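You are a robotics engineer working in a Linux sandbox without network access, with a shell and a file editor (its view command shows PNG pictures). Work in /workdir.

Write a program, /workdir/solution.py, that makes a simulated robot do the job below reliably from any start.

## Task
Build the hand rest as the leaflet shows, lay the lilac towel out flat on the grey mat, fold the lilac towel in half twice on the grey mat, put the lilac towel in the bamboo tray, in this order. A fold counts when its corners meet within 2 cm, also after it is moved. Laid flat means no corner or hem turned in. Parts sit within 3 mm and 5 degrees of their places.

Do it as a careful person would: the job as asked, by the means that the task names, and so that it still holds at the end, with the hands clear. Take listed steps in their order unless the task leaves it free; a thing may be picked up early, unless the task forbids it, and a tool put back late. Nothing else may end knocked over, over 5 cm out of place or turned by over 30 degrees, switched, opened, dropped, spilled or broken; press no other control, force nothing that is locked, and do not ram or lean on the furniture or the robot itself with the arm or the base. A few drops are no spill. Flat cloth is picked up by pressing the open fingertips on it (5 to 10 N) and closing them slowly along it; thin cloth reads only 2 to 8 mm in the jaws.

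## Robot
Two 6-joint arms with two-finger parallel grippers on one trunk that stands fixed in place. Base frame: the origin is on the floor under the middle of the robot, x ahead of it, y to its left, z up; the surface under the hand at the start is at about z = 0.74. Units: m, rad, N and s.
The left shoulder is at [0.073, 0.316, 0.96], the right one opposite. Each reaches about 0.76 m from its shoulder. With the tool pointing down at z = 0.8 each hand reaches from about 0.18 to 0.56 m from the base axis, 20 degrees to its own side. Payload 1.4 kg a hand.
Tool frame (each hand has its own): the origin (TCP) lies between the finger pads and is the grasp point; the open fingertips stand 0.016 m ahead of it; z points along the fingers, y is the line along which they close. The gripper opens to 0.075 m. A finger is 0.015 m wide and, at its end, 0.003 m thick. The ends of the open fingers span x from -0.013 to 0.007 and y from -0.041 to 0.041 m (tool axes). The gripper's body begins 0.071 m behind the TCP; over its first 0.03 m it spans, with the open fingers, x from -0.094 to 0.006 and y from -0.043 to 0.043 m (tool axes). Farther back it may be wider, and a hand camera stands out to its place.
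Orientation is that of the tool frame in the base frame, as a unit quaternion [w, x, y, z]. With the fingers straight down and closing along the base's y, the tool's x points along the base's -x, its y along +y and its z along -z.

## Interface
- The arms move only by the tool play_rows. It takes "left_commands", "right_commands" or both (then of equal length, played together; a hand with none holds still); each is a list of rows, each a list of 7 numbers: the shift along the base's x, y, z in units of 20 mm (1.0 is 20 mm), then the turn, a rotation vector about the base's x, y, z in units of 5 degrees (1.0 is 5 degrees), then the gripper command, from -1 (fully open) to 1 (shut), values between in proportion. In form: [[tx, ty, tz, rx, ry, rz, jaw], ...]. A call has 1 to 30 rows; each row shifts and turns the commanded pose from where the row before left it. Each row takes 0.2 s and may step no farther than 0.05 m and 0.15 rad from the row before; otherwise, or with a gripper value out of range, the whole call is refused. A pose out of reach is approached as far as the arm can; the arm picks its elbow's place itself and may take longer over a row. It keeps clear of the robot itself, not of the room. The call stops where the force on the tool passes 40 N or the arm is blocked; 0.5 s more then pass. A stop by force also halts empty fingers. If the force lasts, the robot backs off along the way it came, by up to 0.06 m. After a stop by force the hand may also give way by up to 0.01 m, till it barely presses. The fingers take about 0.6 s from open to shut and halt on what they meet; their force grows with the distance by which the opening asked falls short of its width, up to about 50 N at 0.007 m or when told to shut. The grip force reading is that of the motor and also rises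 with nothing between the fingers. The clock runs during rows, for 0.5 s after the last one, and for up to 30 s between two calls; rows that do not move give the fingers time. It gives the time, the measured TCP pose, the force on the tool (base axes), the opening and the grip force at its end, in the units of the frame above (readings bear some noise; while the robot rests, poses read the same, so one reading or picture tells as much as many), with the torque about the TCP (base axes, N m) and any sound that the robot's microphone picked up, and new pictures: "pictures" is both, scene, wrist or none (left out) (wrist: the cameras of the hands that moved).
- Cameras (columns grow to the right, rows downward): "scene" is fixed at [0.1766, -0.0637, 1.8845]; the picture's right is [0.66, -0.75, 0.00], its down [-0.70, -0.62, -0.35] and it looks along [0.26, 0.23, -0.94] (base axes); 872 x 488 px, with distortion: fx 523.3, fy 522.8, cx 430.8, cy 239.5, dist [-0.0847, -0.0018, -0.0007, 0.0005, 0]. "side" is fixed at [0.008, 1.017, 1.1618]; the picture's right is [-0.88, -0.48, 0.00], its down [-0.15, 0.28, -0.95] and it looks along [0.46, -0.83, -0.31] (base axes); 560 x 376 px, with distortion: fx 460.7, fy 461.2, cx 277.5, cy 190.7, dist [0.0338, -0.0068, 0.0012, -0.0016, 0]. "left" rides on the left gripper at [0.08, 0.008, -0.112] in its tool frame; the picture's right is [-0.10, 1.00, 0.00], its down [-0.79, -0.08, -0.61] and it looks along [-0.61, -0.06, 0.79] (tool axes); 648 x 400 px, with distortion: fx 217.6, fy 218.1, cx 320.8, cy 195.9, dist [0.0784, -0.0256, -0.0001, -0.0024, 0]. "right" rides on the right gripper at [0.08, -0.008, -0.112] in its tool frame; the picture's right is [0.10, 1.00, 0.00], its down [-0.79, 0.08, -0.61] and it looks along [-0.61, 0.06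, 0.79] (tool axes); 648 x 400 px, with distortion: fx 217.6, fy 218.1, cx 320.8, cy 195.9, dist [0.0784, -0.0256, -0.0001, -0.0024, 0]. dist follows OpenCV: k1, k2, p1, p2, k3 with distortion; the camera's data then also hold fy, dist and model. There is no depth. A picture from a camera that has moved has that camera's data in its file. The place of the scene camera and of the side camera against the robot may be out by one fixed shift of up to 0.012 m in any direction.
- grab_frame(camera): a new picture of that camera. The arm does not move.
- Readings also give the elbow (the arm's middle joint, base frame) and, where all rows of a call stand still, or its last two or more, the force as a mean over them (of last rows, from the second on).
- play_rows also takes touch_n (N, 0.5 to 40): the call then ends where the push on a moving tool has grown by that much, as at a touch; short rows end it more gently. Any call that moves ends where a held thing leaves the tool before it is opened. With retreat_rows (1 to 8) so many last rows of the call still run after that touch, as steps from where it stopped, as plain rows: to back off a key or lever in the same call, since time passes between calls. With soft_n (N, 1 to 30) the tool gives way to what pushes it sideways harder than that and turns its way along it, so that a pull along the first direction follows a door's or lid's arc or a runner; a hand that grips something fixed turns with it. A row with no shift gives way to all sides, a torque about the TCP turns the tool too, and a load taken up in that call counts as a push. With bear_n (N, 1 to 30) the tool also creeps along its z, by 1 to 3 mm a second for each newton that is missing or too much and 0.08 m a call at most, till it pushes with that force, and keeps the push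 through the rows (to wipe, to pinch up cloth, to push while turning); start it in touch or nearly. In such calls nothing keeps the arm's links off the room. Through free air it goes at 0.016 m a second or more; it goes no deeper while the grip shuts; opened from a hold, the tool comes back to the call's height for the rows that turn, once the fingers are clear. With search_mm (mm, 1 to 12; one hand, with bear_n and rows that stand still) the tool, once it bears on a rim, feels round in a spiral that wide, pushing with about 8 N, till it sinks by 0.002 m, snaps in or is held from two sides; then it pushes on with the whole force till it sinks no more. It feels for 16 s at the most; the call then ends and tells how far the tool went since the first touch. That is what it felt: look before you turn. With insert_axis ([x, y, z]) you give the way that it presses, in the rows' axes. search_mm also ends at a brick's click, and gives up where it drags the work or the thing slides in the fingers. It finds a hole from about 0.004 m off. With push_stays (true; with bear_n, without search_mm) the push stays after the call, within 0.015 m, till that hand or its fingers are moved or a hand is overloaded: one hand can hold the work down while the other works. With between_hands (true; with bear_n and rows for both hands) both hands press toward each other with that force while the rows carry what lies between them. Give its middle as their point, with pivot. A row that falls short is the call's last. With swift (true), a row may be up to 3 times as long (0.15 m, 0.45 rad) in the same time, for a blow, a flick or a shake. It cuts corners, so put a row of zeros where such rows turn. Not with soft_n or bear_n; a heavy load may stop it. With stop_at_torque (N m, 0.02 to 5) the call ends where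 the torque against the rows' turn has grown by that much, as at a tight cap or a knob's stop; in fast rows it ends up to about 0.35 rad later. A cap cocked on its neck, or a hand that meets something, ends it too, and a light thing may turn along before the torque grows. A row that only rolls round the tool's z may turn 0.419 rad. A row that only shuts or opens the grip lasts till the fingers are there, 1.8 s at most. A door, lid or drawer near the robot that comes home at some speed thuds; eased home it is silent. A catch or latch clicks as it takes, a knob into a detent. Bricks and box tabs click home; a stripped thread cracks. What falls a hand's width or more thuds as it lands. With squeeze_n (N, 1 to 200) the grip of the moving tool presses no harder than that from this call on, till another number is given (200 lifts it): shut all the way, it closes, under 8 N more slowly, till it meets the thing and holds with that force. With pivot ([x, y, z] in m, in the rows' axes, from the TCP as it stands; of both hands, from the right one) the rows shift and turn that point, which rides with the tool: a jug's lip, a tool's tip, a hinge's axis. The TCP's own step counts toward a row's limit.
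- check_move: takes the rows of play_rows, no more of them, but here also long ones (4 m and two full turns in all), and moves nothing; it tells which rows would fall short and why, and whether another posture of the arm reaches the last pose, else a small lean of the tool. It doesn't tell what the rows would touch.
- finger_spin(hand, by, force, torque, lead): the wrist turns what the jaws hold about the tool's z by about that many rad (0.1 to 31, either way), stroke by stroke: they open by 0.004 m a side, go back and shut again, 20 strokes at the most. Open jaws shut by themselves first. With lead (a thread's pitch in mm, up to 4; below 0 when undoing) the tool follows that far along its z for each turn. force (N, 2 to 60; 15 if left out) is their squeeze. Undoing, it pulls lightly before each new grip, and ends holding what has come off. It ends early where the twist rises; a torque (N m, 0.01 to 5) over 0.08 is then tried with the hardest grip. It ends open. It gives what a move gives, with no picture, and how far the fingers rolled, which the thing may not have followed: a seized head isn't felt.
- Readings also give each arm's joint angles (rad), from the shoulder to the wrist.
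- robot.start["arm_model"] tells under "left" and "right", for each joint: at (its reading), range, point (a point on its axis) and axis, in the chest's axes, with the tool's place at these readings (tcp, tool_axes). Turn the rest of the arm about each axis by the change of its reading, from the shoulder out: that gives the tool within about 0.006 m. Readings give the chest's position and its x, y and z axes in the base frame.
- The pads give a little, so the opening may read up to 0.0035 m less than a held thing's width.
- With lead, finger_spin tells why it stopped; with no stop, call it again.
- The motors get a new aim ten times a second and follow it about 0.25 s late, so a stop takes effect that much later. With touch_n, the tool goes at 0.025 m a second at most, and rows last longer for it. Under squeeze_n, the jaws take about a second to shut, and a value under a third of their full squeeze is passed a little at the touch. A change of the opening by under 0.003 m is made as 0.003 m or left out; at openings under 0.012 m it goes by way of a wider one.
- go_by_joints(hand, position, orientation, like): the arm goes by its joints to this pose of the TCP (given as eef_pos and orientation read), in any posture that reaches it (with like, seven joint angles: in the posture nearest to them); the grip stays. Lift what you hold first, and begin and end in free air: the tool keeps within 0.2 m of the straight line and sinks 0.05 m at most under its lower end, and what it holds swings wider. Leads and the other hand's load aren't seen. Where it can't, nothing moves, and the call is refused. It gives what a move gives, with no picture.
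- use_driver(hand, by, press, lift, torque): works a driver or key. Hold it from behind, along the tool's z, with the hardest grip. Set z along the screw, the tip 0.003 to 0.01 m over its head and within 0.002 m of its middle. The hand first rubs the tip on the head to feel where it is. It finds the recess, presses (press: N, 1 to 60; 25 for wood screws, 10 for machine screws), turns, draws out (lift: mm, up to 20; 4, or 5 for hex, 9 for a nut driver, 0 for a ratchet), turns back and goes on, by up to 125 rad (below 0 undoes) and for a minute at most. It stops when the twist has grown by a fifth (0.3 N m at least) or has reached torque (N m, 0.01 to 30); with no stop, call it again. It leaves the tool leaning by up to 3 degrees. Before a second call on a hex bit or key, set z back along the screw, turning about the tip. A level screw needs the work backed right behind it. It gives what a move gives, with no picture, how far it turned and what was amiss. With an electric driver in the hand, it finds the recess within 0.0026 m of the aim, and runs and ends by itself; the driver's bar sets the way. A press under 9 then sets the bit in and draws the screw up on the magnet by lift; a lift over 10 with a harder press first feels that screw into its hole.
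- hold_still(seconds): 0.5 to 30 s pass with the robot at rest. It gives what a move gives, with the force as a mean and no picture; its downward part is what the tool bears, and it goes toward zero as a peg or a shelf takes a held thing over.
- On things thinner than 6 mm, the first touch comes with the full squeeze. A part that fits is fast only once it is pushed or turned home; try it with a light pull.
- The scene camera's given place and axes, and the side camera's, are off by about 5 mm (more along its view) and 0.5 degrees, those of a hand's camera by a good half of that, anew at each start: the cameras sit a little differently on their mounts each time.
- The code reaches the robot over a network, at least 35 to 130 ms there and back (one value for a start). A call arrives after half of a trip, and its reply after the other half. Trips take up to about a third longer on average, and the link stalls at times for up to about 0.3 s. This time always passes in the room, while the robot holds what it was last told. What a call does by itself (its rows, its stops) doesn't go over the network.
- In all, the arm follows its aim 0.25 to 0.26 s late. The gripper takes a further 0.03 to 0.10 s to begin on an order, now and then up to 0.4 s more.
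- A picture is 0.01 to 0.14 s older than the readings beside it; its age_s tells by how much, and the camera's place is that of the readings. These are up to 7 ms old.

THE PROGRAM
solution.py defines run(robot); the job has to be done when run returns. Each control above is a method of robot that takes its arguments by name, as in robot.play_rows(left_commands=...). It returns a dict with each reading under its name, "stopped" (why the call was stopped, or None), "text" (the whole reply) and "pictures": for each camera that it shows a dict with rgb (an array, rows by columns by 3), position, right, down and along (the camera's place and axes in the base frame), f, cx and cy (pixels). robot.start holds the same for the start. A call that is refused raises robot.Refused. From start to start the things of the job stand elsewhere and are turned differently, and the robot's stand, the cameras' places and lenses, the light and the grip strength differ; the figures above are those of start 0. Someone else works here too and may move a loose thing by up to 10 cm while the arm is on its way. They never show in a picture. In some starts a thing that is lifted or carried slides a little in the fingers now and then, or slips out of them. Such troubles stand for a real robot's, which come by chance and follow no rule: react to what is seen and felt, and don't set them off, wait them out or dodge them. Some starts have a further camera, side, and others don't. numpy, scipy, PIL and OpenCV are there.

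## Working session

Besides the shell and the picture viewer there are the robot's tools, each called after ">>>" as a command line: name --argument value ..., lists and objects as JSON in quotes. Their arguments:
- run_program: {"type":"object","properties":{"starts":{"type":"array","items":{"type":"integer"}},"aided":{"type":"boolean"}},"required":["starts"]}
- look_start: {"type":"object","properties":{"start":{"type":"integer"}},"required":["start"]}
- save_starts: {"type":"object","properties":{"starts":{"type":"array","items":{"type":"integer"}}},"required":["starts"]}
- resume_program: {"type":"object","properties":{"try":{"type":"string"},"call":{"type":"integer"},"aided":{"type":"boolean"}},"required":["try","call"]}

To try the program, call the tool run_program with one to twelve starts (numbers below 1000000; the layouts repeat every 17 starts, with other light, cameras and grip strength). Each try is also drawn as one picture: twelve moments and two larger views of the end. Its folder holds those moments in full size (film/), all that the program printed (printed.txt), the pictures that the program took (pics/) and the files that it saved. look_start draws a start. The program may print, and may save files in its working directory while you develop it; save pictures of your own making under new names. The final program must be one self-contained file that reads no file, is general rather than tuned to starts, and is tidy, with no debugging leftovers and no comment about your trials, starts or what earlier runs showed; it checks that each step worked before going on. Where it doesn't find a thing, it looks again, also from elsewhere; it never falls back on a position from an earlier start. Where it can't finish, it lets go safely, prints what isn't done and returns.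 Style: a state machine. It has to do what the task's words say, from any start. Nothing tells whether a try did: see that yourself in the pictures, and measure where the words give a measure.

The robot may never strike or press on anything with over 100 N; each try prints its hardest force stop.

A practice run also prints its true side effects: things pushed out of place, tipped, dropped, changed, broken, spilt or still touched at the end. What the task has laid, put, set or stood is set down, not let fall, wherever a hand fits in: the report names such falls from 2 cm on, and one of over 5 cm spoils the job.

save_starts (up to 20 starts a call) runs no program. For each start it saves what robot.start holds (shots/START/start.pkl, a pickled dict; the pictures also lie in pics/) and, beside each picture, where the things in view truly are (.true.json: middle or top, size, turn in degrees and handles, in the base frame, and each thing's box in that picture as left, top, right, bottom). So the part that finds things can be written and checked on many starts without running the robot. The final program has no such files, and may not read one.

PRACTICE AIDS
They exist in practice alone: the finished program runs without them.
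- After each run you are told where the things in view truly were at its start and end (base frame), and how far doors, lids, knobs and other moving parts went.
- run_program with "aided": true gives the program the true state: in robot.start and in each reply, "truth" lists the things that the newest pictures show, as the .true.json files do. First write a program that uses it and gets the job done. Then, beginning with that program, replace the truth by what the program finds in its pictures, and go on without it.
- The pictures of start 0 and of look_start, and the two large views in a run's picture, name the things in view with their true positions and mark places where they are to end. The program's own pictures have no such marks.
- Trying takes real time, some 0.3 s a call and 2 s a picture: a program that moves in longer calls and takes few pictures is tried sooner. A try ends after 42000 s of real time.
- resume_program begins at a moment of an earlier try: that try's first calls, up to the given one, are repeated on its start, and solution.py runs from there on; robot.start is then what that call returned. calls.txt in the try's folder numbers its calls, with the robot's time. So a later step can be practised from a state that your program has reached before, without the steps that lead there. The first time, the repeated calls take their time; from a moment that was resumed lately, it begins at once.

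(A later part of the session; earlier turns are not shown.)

```bash
cd /workdir; mkdir -p my; python3 -c "
import pickle, cv2, numpy as np, json
ims=[]
for i in range(17):
    s=pickle.load(open(f'shots/{i}/start.pkl','rb'))
    im=s['pictures']['scene']['rgb'][:,:,::-1].copy()
    print(i,im.shape,list(s['pictures']), s['pictures']['scene']['position'], s['pictures']['scene']['f'], s['left_eef_pos'], s['right_eef_pos'], s['chest position'], s['pictures']['left']['rgb'].shape, s['pictures']['left']['f'])
    cv2.putText(im,str(i),(10,30),0,1,(0,255,0),2)
    ims.append(cv2.resize(im,(872,488)))
ims.append(np.zeros_like(ims[0]))
for k in range(3):
    a=ims[6*k:6*k+6]
    cv2.imwrite(f'my/scenes{k}.png',np.vstack([np.hstack(a[j:j+2]) for j in (0,2,4)]))
for i in range(17):
    print('---',i)
    seen={}
    for c in ['scene']:
        for t in json.load(open(f'shots/{i}/pics/000_{c}.true.json'))['things']:
            t.pop('box',None)
            print('  ',t)
"
```

```text
0 (488, 872, 3) ['scene', 'right', 'left', 'side'] [ 0.1766 -0.0637  1.8845] 523.3 [0.1938, 0.5216, 1.0147] [0.2717, -0.0235, 0.9614] [-0.0001, 0.0001, 0.9601] (400, 648, 3) 217.6
1 (488, 872, 3) ['scene', 'right', 'left', 'side'] [ 0.2222 -0.2127  1.7907] 453.5 [0.2835, 0.5702, 0.9586] [0.3233, -0.085, 0.9613] [-0.0, -0.0, 0.9601] (400, 648, 3) 217.6
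2 (488, 872, 3) ['scene', 'right', 'left', 'side'] [2.2620e-01 8.0000e-04 1.8443e+00] 554.9 [0.2565, 0.4661, 0.9606] [0.3039, -0.1378, 0.9611] [0.0, -0.0, 0.96] (400, 648, 3) 217.6
3 (488, 872, 3) ['scene', 'right', 'left', 'side'] [0.2515 0.1485 1.8607] 621.4 [0.1948, 0.5278, 0.9608] [0.271, -0.0413, 0.9609] [-0.0001, 0.0, 0.9598] (400, 648, 3) 217.6
4 (488, 872, 3) ['scene', 'right', 'left', 'side'] [0.5028 0.0546 2.2406] 621.4 [0.3536, 0.2507, 0.9604] [0.2642, -0.0668, 0.9825] [0.0, -0.0001, 0.96] (400, 648, 3) 217.6
5 (488, 872, 3) ['scene', 'right', 'left', 'side'] [0.7122 0.3737 2.1753] 564.1 [0.376, 0.1981, 0.9611] [0.317, -0.1097, 0.9612] [-0.0, -0.0003, 0.9599] (400, 648, 3) 217.6
6 (488, 872, 3) ['scene', 'right', 'left', 'side'] [-0.0258 -0.1678  2.1277] 621.4 [0.2231, 0.5037, 0.9601] [0.2639, -0.0727, 1.0079] [0.0001, -0.0001, 0.9601] (400, 648, 3) 217.6
7 (488, 872, 3) ['scene', 'right', 'left', 'side'] [0.4529 0.3171 1.8359] 448.8 [0.3411, 0.1987, 0.9611] [0.268, -0.0529, 0.9614] [0.0, -0.0001, 0.96] (400, 648, 3) 217.6
8 (488, 872, 3) ['scene', 'right', 'left', 'side'] [ 0.1974 -0.1344  1.8533] 504.9 [0.2592, 0.4646, 0.9604] [0.3037, -0.138, 1.0092] [-0.0003, 0.0001, 0.96] (400, 648, 3) 217.6
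9 (488, 872, 3) ['scene', 'right', 'left', 'side'] [0.4574 0.1273 1.9084] 430.0 [0.327, 0.2209, 1.0004] [0.261, -0.0792, 0.9936] [-0.0, -0.0001, 0.9602] (400, 648, 3) 217.6
10 (488, 872, 3) ['scene', 'right', 'left', 'side'] [0.3306 0.2181 2.2284] 549.0 [0.3148, 0.1111, 0.9614] [0.2499, -0.1095, 1.0238] [-0.0, 0.0001, 0.9602] (400, 648, 3) 217.6
11 (488, 872, 3) ['scene', 'right', 'left', 'side'] [ 0.1735 -0.242   1.8495] 515.8 [0.2829, 0.1799, 1.0235] [0.2698, -0.0493, 0.9867] [0.0001, -0.0, 0.9598] (400, 648, 3) 217.6
12 (488, 872, 3) ['scene', 'right', 'left', 'side'] [0.151  0.24   1.8221] 538.4 [0.2908, 0.1663, 1.0092] [0.3236, -0.0888, 0.9612] [0.0001, -0.0001, 0.9601] (400, 648, 3) 217.6
13 (488, 872, 3) ['scene', 'right', 'left', 'side'] [-0.068  -0.0542  2.1217] 621.4 [0.2579, 0.4659, 0.9606] [0.2574, -0.0895, 1.0161] [0.0, -0.0001, 0.9597] (400, 648, 3) 217.6
14 (488, 872, 3) ['scene', 'right', 'left', 'side'] [ 0.255  -0.2554  1.8415] 478.7 [0.2617, 0.4629, 1.0182] [0.347, -0.1885, 0.961] [0.0, -0.0, 0.9599] (400, 648, 3) 217.6
15 (488, 872, 3) ['scene', 'right', 'left', 'side'] [0.2377 0.0093 1.8564] 467.1 [0.1867, 0.5258, 1.0072] [0.2743, 0.0066, 0.9614] [-0.0001, 0.0001, 0.9599] (400, 648, 3) 217.6
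16 (488, 872, 3) ['scene', 'right', 'left', 'side'] [ 0.0277 -0.0249  2.1716] 621.4 [0.2072, 0.6193, 0.9591] [0.2732, 0.0051, 0.9617] [-0.0, 0.0, 0.9599] (400, 648, 3) 217.6
--- 0
   {'name': 'hand rest foot', 'centre': [0.501, 0.342, 0.75], 'size': [0.19, 0.07, 0.018], 'yaw': -159.0, 'tilt': 1, 'foot_top_z': [0.74, 0.76]}
   {'name': 'wrist cushion', 'centre': [0.499, 0.481, 0.76], 'size': [0.204, 0.056, 0.04], 'yaw': -3.0, 'tilt': 0, 'foot_top_z': [0.74, 0.779]}
   {'name': 'gold post', 'centre': [0.276, 0.423, 0.772], 'size': [0.022, 0.022, 0.065], 'yaw': 84.0, 'tilt': 0, 'foot_top_z': [0.74, 0.805]}
   {'name': 'gold post', 'centre': [0.305, 0.332, 0.772], 'size': [0.022, 0.022, 0.065], 'yaw': -16.0, 'tilt': 0, 'foot_top_z': [0.74, 0.805]}
   {'name': 'gold post', 'centre': [0.288, 0.472, 0.772], 'size': [0.022, 0.022, 0.065], 'yaw': -135.0, 'tilt': 0, 'foot_top_z': [0.74, 0.805]}
   {'name': 'lilac towel', 'centre': [0.339, -0.218, 0.76], 'corners': [[0.407, -0.107, 0.76], [0.221, -0.157, 0.749], [0.264, -0.291, 0.743], [0.385, -0.331, 0.743]], 'top_z': 0.797, 'own_corners': [[0.403, -0.126, 0.743], [0.368, -0.259, 0.743], [0.385, -0.331, 0.743], [0.221, -0.157, 0.749]], 'lies_open': 0.36}
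   {'name': 'grey mat', 'top': [0.412, 0.1, 0.741], 'size': [0.38, 0.4], 'yaw': -90.0}
   {'name': 'tray', 'top': [0.577, -0.23, 0.745], 'size': [0.2, 0.2], 'yaw': -90.0}
   {'name': 'bamboo tray', 'centre': [0.577, -0.23, 0.752], 'size': [0.21, 0.21, 0.024], 'yaw': -90.0, 'tilt': 0, 'foot_top_z': [0.74, 0.764]}
--- 1
   {'name': 'hand rest foot', 'centre': [0.505, 0.261, 0.75], 'size': [0.19, 0.07, 0.018], 'yaw': -171.0, 'tilt': 1, 'foot_top_z': [0.74, 0.76]}
   {'name': 'wrist cushion', 'centre': [0.525, 0.435, 0.76], 'size': [0.204, 0.056, 0.04], 'yaw': 7.0, 'tilt': 0, 'foot_top_z': [0.74, 0.779]}
   {'name': 'gold post', 'centre': [0.376, 0.37, 0.772], 'size': [0.022, 0.022, 0.065], 'yaw': -170.0, 'tilt': 0, 'foot_top_z': [0.74, 0.805]}
   {'name': 'gold post', 'centre': [0.597, 0.348, 0.772], 'size': [0.022, 0.022, 0.065], 'yaw': 2.0, 'tilt': 0, 'foot_top_z': [0.74, 0.805]}
   {'name': 'gold post', 'centre': [0.32, 0.334, 0.772], 'size': [0.022, 0.022, 0.065], 'yaw': 140.0, 'tilt': 0, 'foot_top_z': [0.74, 0.805]}
   {'name': 'lilac towel', 'centre': [0.421, -0.288, 0.761], 'corners': [[0.302, -0.215, 0.749], [0.334, -0.336, 0.744], [0.476, -0.394, 0.754], [0.488, -0.187, 0.756]], 'top_z': 0.797, 'own_corners': [[0.495, -0.207, 0.743], [0.45, -0.32, 0.742], [0.476, -0.394, 0.754], [0.302, -0.215, 0.749]], 'lies_open': 0.32}
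   {'name': 'grey mat', 'top': [0.512, 0.05, 0.741], 'size': [0.38, 0.4], 'yaw': -90.0}
   {'name': 'tray', 'top': [0.677, -0.28, 0.745], 'size': [0.2, 0.2], 'yaw': -90.0}
--- 2
   {'name': 'hand rest foot', 'centre': [0.381, 0.238, 0.749], 'size': [0.19, 0.07, 0.018], 'yaw': 84.0, 'tilt': 0, 'foot_top_z': [0.74, 0.758]}
   {'name': 'wrist cushion', 'centre': [0.63, 0.198, 0.76], 'size': [0.204, 0.056, 0.04], 'yaw': 3.0, 'tilt': 0, 'foot_top_z': [0.74, 0.779]}
   {'name': 'gold post', 'centre': [0.485, 0.31, 0.772], 'size': [0.022, 0.022, 0.065], 'yaw': -2.0, 'tilt': 0, 'foot_top_z': [0.74, 0.805]}
   {'name': 'gold post', 'centre': [0.636, 0.278, 0.772], 'size': [0.022, 0.022, 0.065], 'yaw': -178.0, 'tilt': 0, 'foot_top_z': [0.74, 0.805]}
   {'name': 'gold post', 'centre': [0.346, 0.414, 0.772], 'size': [0.022, 0.022, 0.065], 'yaw': -141.0, 'tilt': 0, 'foot_top_z': [0.74, 0.805]}
   {'name': 'lilac towel', 'centre': [0.43, -0.365, 0.759], 'corners': [[0.324, -0.272, 0.749], [0.333, -0.4, 0.743], [0.462, -0.482, 0.745], [0.51, -0.27, 0.743]], 'top_z': 0.797, 'own_corners': [[0.523, -0.297, 0.743], [0.468, -0.412, 0.743], [0.462, -0.482, 0.745], [0.324, -0.272, 0.749]], 'lies_open': 0.36}
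   {'name': 'grey mat', 'top': [0.512, -0.05, 0.741], 'size': [0.38, 0.4], 'yaw': -90.0}
   {'name': 'tray', 'top': [0.677, -0.38, 0.745], 'size': [0.2, 0.2], 'yaw': -90.0}
--- 3
   {'name': 'hand rest foot', 'centre': [0.641, 0.435, 0.749], 'size': [0.19, 0.07, 0.018], 'yaw': 78.0, 'tilt': 0, 'foot_top_z': [0.74, 0.758]}
   {'name': 'wrist cushion', 'centre': [0.494, 0.513, 0.76], 'size': [0.204, 0.056, 0.04], 'yaw': 64.0, 'tilt': 0, 'foot_top_z': [0.74, 0.779]}
   {'name': 'gold post', 'centre': [0.383, 0.397, 0.772], 'size': [0.022, 0.022, 0.065], 'yaw': -6.0, 'tilt': 0, 'foot_top_z': [0.74, 0.805]}
   {'name': 'gold post', 'centre': [0.342, 0.414, 0.772], 'size': [0.022, 0.022, 0.065], 'yaw': 12.0, 'tilt': 0, 'foot_top_z': [0.74, 0.805]}
   {'name': 'gold post', 'centre': [0.388, 0.564, 0.772], 'size': [0.022, 0.022, 0.065], 'yaw': -144.0, 'tilt': 0, 'foot_top_z': [0.74, 0.805]}
   {'name': 'lilac towel', 'centre': [0.442, -0.239, 0.759], 'corners': [[0.481, -0.119, 0.755], [0.297, -0.2, 0.75], [0.393, -0.321, 0.753], [0.515, -0.323, 0.746]], 'top_z': 0.793, 'own_corners': [[0.511, -0.144, 0.743], [0.48, -0.274, 0.743], [0.515, -0.323, 0.746], [0.297, -0.2, 0.75]], 'lies_open': 0.35}
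   {'name': 'grey mat', 'top': [0.512, 0.1, 0.741], 'size': [0.38, 0.4], 'yaw': -90.0}
   {'name': 'tray', 'top': [0.677, -0.23, 0.745], 'size': [0.2, 0.2], 'yaw': -90.0}
--- 4
   {'name': 'hand rest foot', 'centre': [0.438, 0.254, 0.749], 'size': [0.19, 0.07, 0.018], 'yaw': 3.0, 'tilt': 0, 'foot_top_z': [0.74, 0.758]}
   {'name': 'wrist cushion', 'centre': [0.497, 0.426, 0.76], 'size': [0.204, 0.056, 0.04], 'yaw': 62.0, 'tilt': 0, 'foot_top_z': [0.74, 0.779]}
   {'name': 'gold post', 'centre': [0.285, 0.263, 0.772], 'size': [0.022, 0.022, 0.065], 'yaw': -144.0, 'tilt': 0, 'foot_top_z': [0.74, 0.805]}
   {'name': 'gold post', 'centre': [0.32, 0.411, 0.772], 'size': [0.022, 0.022, 0.065], 'yaw': -6.0, 'tilt': 0, 'foot_top_z': [0.74, 0.805]}
   {'name': 'gold post', 'centre': [0.262, 0.48, 0.772], 'size': [0.022, 0.022, 0.065], 'yaw': 33.0, 'tilt': 0, 'foot_top_z': [0.74, 0.805]}
   {'name': 'lilac towel', 'centre': [0.353, -0.375, 0.76], 'corners': [[0.399, -0.258, 0.755], [0.212, -0.331, 0.751], [0.306, -0.453, 0.758], [0.424, -0.462, 0.746]], 'top_z': 0.794, 'own_corners': [[0.427, -0.286, 0.743], [0.387, -0.411, 0.743], [0.424, -0.462, 0.746], [0.212, -0.331, 0.751]], 'lies_open': 0.34}
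   {'name': 'grey mat', 'top': [0.412, 0.0, 0.741], 'size': [0.38, 0.4], 'yaw': -90.0}
   {'name': 'tray', 'top': [0.577, -0.33, 0.745], 'size': [0.2, 0.2], 'yaw': -90.0}
   {'name': 'leaflet', 'centre': [0.74, 0.274, 0.873], 'size': [0.42, 0.193, 0.265], 'yaw': -83.0, 'tilt': 0, 'foot_top_z': [0.74, 1.005]}
--- 5
   {'name': 'hand rest foot', 'centre': [0.508, 0.223, 0.75], 'size': [0.19, 0.07, 0.018], 'yaw': -34.0, 'tilt': 1, 'foot_top_z': [0.74, 0.76]}
   {'name': 'wrist cushion', 'centre': [0.545, 0.417, 0.76], 'size': [0.204, 0.056, 0.04], 'yaw': 38.0, 'tilt': 0, 'foot_top_z': [0.74, 0.779]}
   {'name': 'gold post', 'centre': [0.297, 0.236, 0.772], 'size': [0.022, 0.022, 0.065], 'yaw': -71.0, 'tilt': 0, 'foot_top_z': [0.74, 0.805]}
   {'name': 'gold post', 'centre': [0.324, 0.344, 0.772], 'size': [0.022, 0.022, 0.065], 'yaw': -22.0, 'tilt': 0, 'foot_top_z': [0.74, 0.805]}
   {'name': 'gold post', 'centre': [0.38, 0.306, 0.772], 'size': [0.022, 0.022, 0.065], 'yaw': 90.0, 'tilt': 0, 'foot_top_z': [0.74, 0.805]}
   {'name': 'lilac towel', 'centre': [0.369, -0.29, 0.759], 'corners': [[0.248, -0.214, 0.748], [0.28, -0.34, 0.744], [0.414, -0.399, 0.747], [0.441, -0.189, 0.745]], 'top_z': 0.794, 'own_corners': [[0.456, -0.215, 0.743], [0.41, -0.335, 0.743], [0.414, -0.399, 0.747], [0.248, -0.214, 0.748]], 'lies_open': 0.35}
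   {'name': 'grey mat', 'top': [0.462, 0.0, 0.741], 'size': [0.38, 0.4], 'yaw': -90.0}
   {'name': 'tray', 'top': [0.627, -0.33, 0.745], 'size': [0.2, 0.2], 'yaw': -90.0}
   {'name': 'bamboo tray', 'centre': [0.627, -0.33, 0.752], 'size': [0.21, 0.21, 0.024], 'yaw': -90.0, 'tilt': 0, 'foot_top_z': [0.74, 0.764]}
--- 6
   {'name': 'hand rest foot', 'centre': [0.553, 0.252, 0.75], 'size': [0.19, 0.07, 0.018], 'yaw': 123.0, 'tilt': 1, 'foot_top_z': [0.74, 0.76]}
   {'name': 'wrist cushion', 'centre': [0.565, 0.485, 0.76], 'size': [0.204, 0.056, 0.04], 'yaw': 18.0, 'tilt': 0, 'foot_top_z': [0.74, 0.779]}
   {'name': 'gold post', 'centre': [0.395, 0.343, 0.772], 'size': [0.022, 0.022, 0.065], 'yaw': 165.0, 'tilt': 0, 'foot_top_z': [0.74, 0.805]}
   {'name': 'gold post', 'centre': [0.336, 0.367, 0.772], 'size': [0.022, 0.022, 0.065], 'yaw': -79.0, 'tilt': 0, 'foot_top_z': [0.74, 0.805]}
   {'name': 'gold post', 'centre': [0.376, 0.445, 0.772], 'size': [0.022, 0.022, 0.065], 'yaw': 54.0, 'tilt': 0, 'foot_top_z': [0.74, 0.805]}
   {'name': 'lilac towel', 'centre': [0.381, -0.246, 0.76], 'corners': [[0.272, -0.162, 0.749], [0.301, -0.299, 0.744], [0.43, -0.348, 0.749], [0.456, -0.159, 0.75]], 'top_z': 0.804, 'own_corners': [[0.458, -0.172, 0.744], [0.412, -0.275, 0.742], [0.43, -0.348, 0.749], [0.272, -0.162, 0.749]], 'lies_open': 0.32}
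   {'name': 'grey mat', 'top': [0.462, 0.05, 0.741], 'size': [0.38, 0.4], 'yaw': -90.0}
   {'name': 'tray', 'top': [0.627, -0.28, 0.745], 'size': [0.2, 0.2], 'yaw': -90.0}
--- 7
   {'name': 'hand rest foot', 'centre': [0.443, 0.247, 0.749], 'size': [0.19, 0.07, 0.018], 'yaw': -165.0, 'tilt': 0, 'foot_top_z': [0.74, 0.758]}
   {'name': 'wrist cushion', 'centre': [0.509, 0.427, 0.76], 'size': [0.204, 0.056, 0.04], 'yaw': 13.0, 'tilt': 0, 'foot_top_z': [0.74, 0.779]}
   {'name': 'gold post', 'centre': [0.282, 0.334, 0.772], 'size': [0.022, 0.022, 0.065], 'yaw': 173.0, 'tilt': 0, 'foot_top_z': [0.74, 0.805]}
   {'name': 'gold post', 'centre': [0.312, 0.422, 0.772], 'size': [0.022, 0.022, 0.065], 'yaw': 31.0, 'tilt': 0, 'foot_top_z': [0.74, 0.805]}
   {'name': 'gold post', 'centre': [0.301, 0.253, 0.772], 'size': [0.022, 0.022, 0.065], 'yaw': -93.0, 'tilt': 0, 'foot_top_z': [0.74, 0.805]}
   {'name': 'lilac towel', 'centre': [0.416, -0.357, 0.761], 'corners': [[0.314, -0.263, 0.75], [0.342, -0.415, 0.75], [0.451, -0.466, 0.748], [0.498, -0.274, 0.758]], 'top_z': 0.801, 'own_corners': [[0.507, -0.294, 0.743], [0.453, -0.402, 0.743], [0.451, -0.466, 0.748], [0.314, -0.263, 0.75]], 'lies_open': 0.32}
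   {'name': 'grey mat', 'top': [0.462, 0.0, 0.741], 'size': [0.38, 0.4], 'yaw': -90.0}
   {'name': 'tray', 'top': [0.627, -0.33, 0.745], 'size': [0.2, 0.2], 'yaw': -90.0}
--- 8
   {'name': 'hand rest foot', 'centre': [0.546, 0.151, 0.75], 'size': [0.19, 0.07, 0.018], 'yaw': -97.0, 'tilt': 1, 'foot_top_z': [0.74, 0.76]}
   {'name': 'wrist cushion', 'centre': [0.565, 0.325, 0.76], 'size': [0.204, 0.056, 0.04], 'yaw': 173.0, 'tilt': 0, 'foot_top_z': [0.74, 0.779]}
   {'name': 'gold post', 'centre': [0.353, 0.402, 0.772], 'size': [0.022, 0.022, 0.065], 'yaw': -68.0, 'tilt': 0, 'foot_top_z': [0.74, 0.805]}
   {'name': 'gold post', 'centre': [0.61, 0.404, 0.772], 'size': [0.022, 0.022, 0.065], 'yaw': 33.0, 'tilt': 0, 'foot_top_z': [0.74, 0.805]}
   {'name': 'gold post', 'centre': [0.43, 0.191, 0.772], 'size': [0.022, 0.022, 0.065], 'yaw': 13.0, 'tilt': 0, 'foot_top_z': [0.74, 0.805]}
   {'name': 'lilac towel', 'centre': [0.386, -0.367, 0.76], 'corners': [[0.445, -0.254, 0.771], [0.269, -0.305, 0.749], [0.315, -0.439, 0.747], [0.447, -0.472, 0.743]], 'top_z': 0.797, 'own_corners': [[0.453, -0.279, 0.743], [0.421, -0.407, 0.743], [0.447, -0.472, 0.743], [0.269, -0.305, 0.749]], 'lies_open': 0.33}
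   {'name': 'grey mat', 'top': [0.462, -0.05, 0.741], 'size': [0.38, 0.4], 'yaw': -90.0}
   {'name': 'tray', 'top': [0.627, -0.38, 0.745], 'size': [0.2, 0.2], 'yaw': -90.0}
--- 9
   {'name': 'hand rest foot', 'centre': [0.358, 0.209, 0.75], 'size': [0.19, 0.07, 0.018], 'yaw': -142.0, 'tilt': 1, 'foot_top_z': [0.74, 0.76]}
   {'name': 'wrist cushion', 'centre': [0.518, 0.466, 0.76], 'size': [0.204, 0.056, 0.04], 'yaw': -54.0, 'tilt': 0, 'foot_top_z': [0.74, 0.779]}
   {'name': 'gold post', 'centre': [0.486, 0.254, 0.772], 'size': [0.022, 0.022, 0.065], 'yaw': 67.0, 'tilt': 0, 'foot_top_z': [0.74, 0.805]}
   {'name': 'gold post', 'centre': [0.331, 0.426, 0.772], 'size': [0.022, 0.022, 0.065], 'yaw': -113.0, 'tilt': 0, 'foot_top_z': [0.74, 0.805]}
   {'name': 'gold post', 'centre': [0.549, 0.217, 0.772], 'size': [0.022, 0.022, 0.065], 'yaw': 18.0, 'tilt': 0, 'foot_top_z': [0.74, 0.805]}
   {'name': 'lilac towel', 'centre': [0.331, -0.374, 0.76], 'corners': [[0.368, -0.254, 0.753], [0.184, -0.339, 0.748], [0.279, -0.46, 0.749], [0.401, -0.467, 0.744]], 'top_z': 0.794, 'own_corners': [[0.396, -0.282, 0.743], [0.375, -0.415, 0.742], [0.401, -0.467, 0.744], [0.184, -0.339, 0.748]], 'lies_open': 0.37}
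   {'name': 'grey mat', 'top': [0.412, 0.0, 0.741], 'size': [0.38, 0.4], 'yaw': -90.0}
   {'name': 'tray', 'top': [0.577, -0.33, 0.745], 'size': [0.2, 0.2], 'yaw': -90.0}
--- 10
   {'name': 'hand rest foot', 'centre': [0.406, 0.179, 0.75], 'size': [0.19, 0.07, 0.018], 'yaw': -71.0, 'tilt': 1, 'foot_top_z': [0.74, 0.76]}
   {'name': 'wrist cushion', 'centre': [0.452, 0.402, 0.76], 'size': [0.204, 0.056, 0.04], 'yaw': 105.0, 'tilt': 0, 'foot_top_z': [0.74, 0.779]}
   {'name': 'gold post', 'centre': [0.28, 0.196, 0.772], 'size': [0.022, 0.022, 0.065], 'yaw': -83.0, 'tilt': 0, 'foot_top_z': [0.74, 0.805]}
   {'name': 'gold post', 'centre': [0.315, 0.314, 0.772], 'size': [0.022, 0.022, 0.065], 'yaw': 177.0, 'tilt': 0, 'foot_top_z': [0.74, 0.805]}
   {'name': 'gold post', 'centre': [0.269, 0.285, 0.772], 'size': [0.022, 0.022, 0.065], 'yaw': -50.0, 'tilt': 0, 'foot_top_z': [0.74, 0.805]}
   {'name': 'lilac towel', 'centre': [0.335, -0.423, 0.76], 'corners': [[0.362, -0.299, 0.743], [0.201, -0.398, 0.749], [0.276, -0.505, 0.744], [0.424, -0.491, 0.746]], 'top_z': 0.794, 'own_corners': [[0.387, -0.315, 0.743], [0.398, -0.442, 0.743], [0.424, -0.491, 0.746], [0.201, -0.398, 0.749]], 'lies_open': 0.32}
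   {'name': 'grey mat', 'top': [0.412, -0.05, 0.741], 'size': [0.38, 0.4], 'yaw': -90.0}
   {'name': 'tray', 'top': [0.577, -0.38, 0.745], 'size': [0.2, 0.2], 'yaw': -90.0}
--- 11
   {'name': 'hand rest foot', 'centre': [0.565, 0.281, 0.749], 'size': [0.19, 0.07, 0.018], 'yaw': -134.0, 'tilt': 0, 'foot_top_z': [0.74, 0.758]}
   {'name': 'wrist cushion', 'centre': [0.539, 0.493, 0.76], 'size': [0.204, 0.056, 0.04], 'yaw': -172.0, 'tilt': 0, 'foot_top_z': [0.74, 0.779]}
   {'name': 'gold post', 'centre': [0.302, 0.44, 0.772], 'size': [0.022, 0.022, 0.065], 'yaw': 109.0, 'tilt': 0, 'foot_top_z': [0.74, 0.805]}
   {'name': 'gold post', 'centre': [0.278, 0.315, 0.772], 'size': [0.022, 0.022, 0.065], 'yaw': -21.0, 'tilt': 0, 'foot_top_z': [0.74, 0.805]}
   {'name': 'gold post', 'centre': [0.349, 0.235, 0.772], 'size': [0.022, 0.022, 0.065], 'yaw': 127.0, 'tilt': 0, 'foot_top_z': [0.74, 0.805]}
   {'name': 'lilac towel', 'centre': [0.4, -0.357, 0.761], 'corners': [[0.458, -0.249, 0.757], [0.271, -0.292, 0.747], [0.342, -0.427, 0.759], [0.459, -0.46, 0.752]], 'top_z': 0.793, 'own_corners': [[0.476, -0.276, 0.743], [0.438, -0.402, 0.743], [0.459, -0.46, 0.752], [0.271, -0.292, 0.747]], 'lies_open': 0.33}
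   {'name': 'grey mat', 'top': [0.462, 0.0, 0.741], 'size': [0.38, 0.4], 'yaw': -90.0}
   {'name': 'tray', 'top': [0.627, -0.33, 0.745], 'size': [0.2, 0.2], 'yaw': -90.0}
--- 12
   {'name': 'hand rest foot', 'centre': [0.419, 0.344, 0.749], 'size': [0.19, 0.07, 0.018], 'yaw': 5.0, 'tilt': 0, 'foot_top_z': [0.74, 0.758]}
   {'name': 'wrist cushion', 'centre': [0.409, 0.523, 0.76], 'size': [0.204, 0.056, 0.04], 'yaw': 23.0, 'tilt': 0, 'foot_top_z': [0.74, 0.779]}
   {'name': 'gold post', 'centre': [0.406, 0.256, 0.772], 'size': [0.022, 0.022, 0.065], 'yaw': -168.0, 'tilt': 0, 'foot_top_z': [0.74, 0.805]}
   {'name': 'gold post', 'centre': [0.286, 0.349, 0.772], 'size': [0.022, 0.022, 0.065], 'yaw': -92.0, 'tilt': 0, 'foot_top_z': [0.74, 0.805]}
   {'name': 'gold post', 'centre': [0.505, 0.264, 0.772], 'size': [0.022, 0.022, 0.065], 'yaw': 27.0, 'tilt': 0, 'foot_top_z': [0.74, 0.805]}
   {'name': 'lilac towel', 'centre': [0.383, -0.278, 0.759], 'corners': [[0.287, -0.179, 0.75], [0.279, -0.308, 0.743], [0.403, -0.403, 0.743], [0.475, -0.199, 0.749]], 'top_z': 0.803, 'own_corners': [[0.479, -0.212, 0.745], [0.421, -0.321, 0.743], [0.403, -0.403, 0.743], [0.287, -0.179, 0.75]], 'lies_open': 0.36}
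   {'name': 'grey mat', 'top': [0.462, 0.05, 0.741], 'size': [0.38, 0.4], 'yaw': -90.0}
   {'name': 'tray', 'top': [0.627, -0.28, 0.745], 'size': [0.2, 0.2], 'yaw': -90.0}
   {'name': 'bamboo tray', 'centre': [0.627, -0.28, 0.752], 'size': [0.21, 0.21, 0.024], 'yaw': -90.0, 'tilt': 0, 'foot_top_z': [0.74, 0.764]}
--- 13
   {'name': 'hand rest foot', 'centre': [0.543, 0.184, 0.75], 'size': [0.19, 0.07, 0.018], 'yaw': 22.0, 'tilt': 1, 'foot_top_z': [0.74, 0.76]}
   {'name': 'wrist cushion', 'centre': [0.484, 0.371, 0.76], 'size': [0.204, 0.056, 0.04], 'yaw': 153.0, 'tilt': 0, 'foot_top_z': [0.74, 0.779]}
   {'name': 'gold post', 'centre': [0.354, 0.191, 0.772], 'size': [0.022, 0.022, 0.065], 'yaw': 122.0, 'tilt': 0, 'foot_top_z': [0.74, 0.805]}
   {'name': 'gold post', 'centre': [0.307, 0.284, 0.772], 'size': [0.022, 0.022, 0.065], 'yaw': 37.0, 'tilt': 0, 'foot_top_z': [0.74, 0.805]}
   {'name': 'gold post', 'centre': [0.328, 0.425, 0.772], 'size': [0.022, 0.022, 0.065], 'yaw': 48.0, 'tilt': 0, 'foot_top_z': [0.74, 0.805]}
   {'name': 'lilac towel', 'centre': [0.406, -0.406, 0.76], 'corners': [[0.448, -0.286, 0.77], [0.274, -0.355, 0.75], [0.324, -0.466, 0.743], [0.47, -0.498, 0.749]], 'top_z': 0.791, 'own_corners': [[0.474, -0.311, 0.743], [0.444, -0.439, 0.743], [0.47, -0.498, 0.749], [0.274, -0.355, 0.75]], 'lies_open': 0.33}
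   {'name': 'grey mat', 'top': [0.462, -0.05, 0.741], 'size': [0.38, 0.4], 'yaw': -90.0}
   {'name': 'tray', 'top': [0.627, -0.38, 0.745], 'size': [0.2, 0.2], 'yaw': -90.0}
--- 14
   {'name': 'hand rest foot', 'centre': [0.499, 0.163, 0.75], 'size': [0.19, 0.07, 0.018], 'yaw': 104.0, 'tilt': 1, 'foot_top_z': [0.74, 0.76]}
   {'name': 'wrist cushion', 'centre': [0.564, 0.401, 0.76], 'size': [0.204, 0.056, 0.04], 'yaw': -101.0, 'tilt': 0, 'foot_top_z': [0.74, 0.779]}
   {'name': 'gold post', 'centre': [0.398, 0.257, 0.772], 'size': [0.022, 0.022, 0.065], 'yaw': -81.0, 'tilt': 0, 'foot_top_z': [0.74, 0.805]}
   {'name': 'gold post', 'centre': [0.321, 0.201, 0.772], 'size': [0.022, 0.022, 0.065], 'yaw': -136.0, 'tilt': 0, 'foot_top_z': [0.74, 0.805]}
   {'name': 'gold post', 'centre': [0.359, 0.355, 0.772], 'size': [0.022, 0.022, 0.065], 'yaw': 1.0, 'tilt': 0, 'foot_top_z': [0.74, 0.805]}
   {'name': 'lilac towel', 'centre': [0.418, -0.344, 0.759], 'corners': [[0.313, -0.255, 0.749], [0.332, -0.409, 0.743], [0.452, -0.464, 0.743], [0.493, -0.251, 0.752]], 'top_z': 0.8, 'own_corners': [[0.498, -0.263, 0.744], [0.453, -0.372, 0.742], [0.452, -0.464, 0.743], [0.313, -0.255, 0.749]], 'lies_open': 0.35}
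   {'name': 'grey mat', 'top': [0.462, -0.05, 0.741], 'size': [0.38, 0.4], 'yaw': -90.0}
   {'name': 'tray', 'top': [0.627, -0.38, 0.745], 'size': [0.2, 0.2], 'yaw': -90.0}
   {'name': 'bamboo tray', 'centre': [0.627, -0.38, 0.752], 'size': [0.21, 0.21, 0.024], 'yaw': -90.0, 'tilt': 0, 'foot_top_z': [0.74, 0.764]}
--- 15
   {'name': 'hand rest foot', 'centre': [0.577, 0.367, 0.75], 'size': [0.19, 0.07, 0.018], 'yaw': 45.0, 'tilt': 1, 'foot_top_z': [0.74, 0.76]}
   {'name': 'wrist cushion', 'centre': [0.411, 0.507, 0.76], 'size': [0.204, 0.056, 0.04], 'yaw': 1.0, 'tilt': 0, 'foot_top_z': [0.74, 0.779]}
   {'name': 'gold post', 'centre': [0.421, 0.426, 0.772], 'size': [0.022, 0.022, 0.065], 'yaw': -106.0, 'tilt': 0, 'foot_top_z': [0.74, 0.805]}
   {'name': 'gold post', 'centre': [0.339, 0.568, 0.772], 'size': [0.022, 0.022, 0.065], 'yaw': 125.0, 'tilt': 0, 'foot_top_z': [0.74, 0.805]}
   {'name': 'gold post', 'centre': [0.347, 0.389, 0.772], 'size': [0.022, 0.022, 0.065], 'yaw': -55.0, 'tilt': 0, 'foot_top_z': [0.74, 0.805]}
   {'name': 'lilac towel', 'centre': [0.451, -0.23, 0.761], 'corners': [[0.357, -0.132, 0.75], [0.362, -0.259, 0.744], [0.484, -0.34, 0.75], [0.545, -0.156, 0.746]], 'top_z': 0.8, 'own_corners': [[0.549, -0.17, 0.743], [0.489, -0.274, 0.743], [0.484, -0.34, 0.75], [0.357, -0.132, 0.75]], 'lies_open': 0.3}
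   {'name': 'grey mat', 'top': [0.512, 0.15, 0.741], 'size': [0.38, 0.4], 'yaw': -90.0}
   {'name': 'tray', 'top': [0.677, -0.18, 0.745], 'size': [0.2, 0.2], 'yaw': -90.0}
--- 16
   {'name': 'hand rest foot', 'centre': [0.55, 0.405, 0.749], 'size': [0.19, 0.07, 0.018], 'yaw': -6.0, 'tilt': 0, 'foot_top_z': [0.74, 0.758]}
   {'name': 'wrist cushion', 'centre': [0.522, 0.624, 0.76], 'size': [0.204, 0.056, 0.04], 'yaw': -84.0, 'tilt': 0, 'foot_top_z': [0.74, 0.779]}
   {'name': 'gold post', 'centre': [0.317, 0.486, 0.772], 'size': [0.022, 0.022, 0.065], 'yaw': 125.0, 'tilt': 0, 'foot_top_z': [0.74, 0.805]}
   {'name': 'gold post', 'centre': [0.415, 0.543, 0.772], 'size': [0.022, 0.022, 0.065], 'yaw': -125.0, 'tilt': 0, 'foot_top_z': [0.74, 0.805]}
   {'name': 'gold post', 'centre': [0.361, 0.43, 0.772], 'size': [0.022, 0.022, 0.065], 'yaw': -21.0, 'tilt': 0, 'foot_top_z': [0.74, 0.805]}
   {'name': 'lilac towel', 'centre': [0.385, -0.184, 0.76], 'corners': [[0.446, -0.075, 0.743], [0.255, -0.127, 0.749], [0.291, -0.235, 0.743], [0.448, -0.274, 0.746]], 'top_z': 0.795, 'own_corners': [[0.463, -0.1, 0.743], [0.417, -0.221, 0.742], [0.448, -0.274, 0.746], [0.255, -0.127, 0.749]], 'lies_open': 0.34}
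   {'name': 'grey mat', 'top': [0.462, 0.15, 0.741], 'size': [0.38, 0.4], 'yaw': -90.0}
   {'name': 'tray', 'top': [0.627, -0.18, 0.745], 'size': [0.2, 0.2], 'yaw': -90.0}
```

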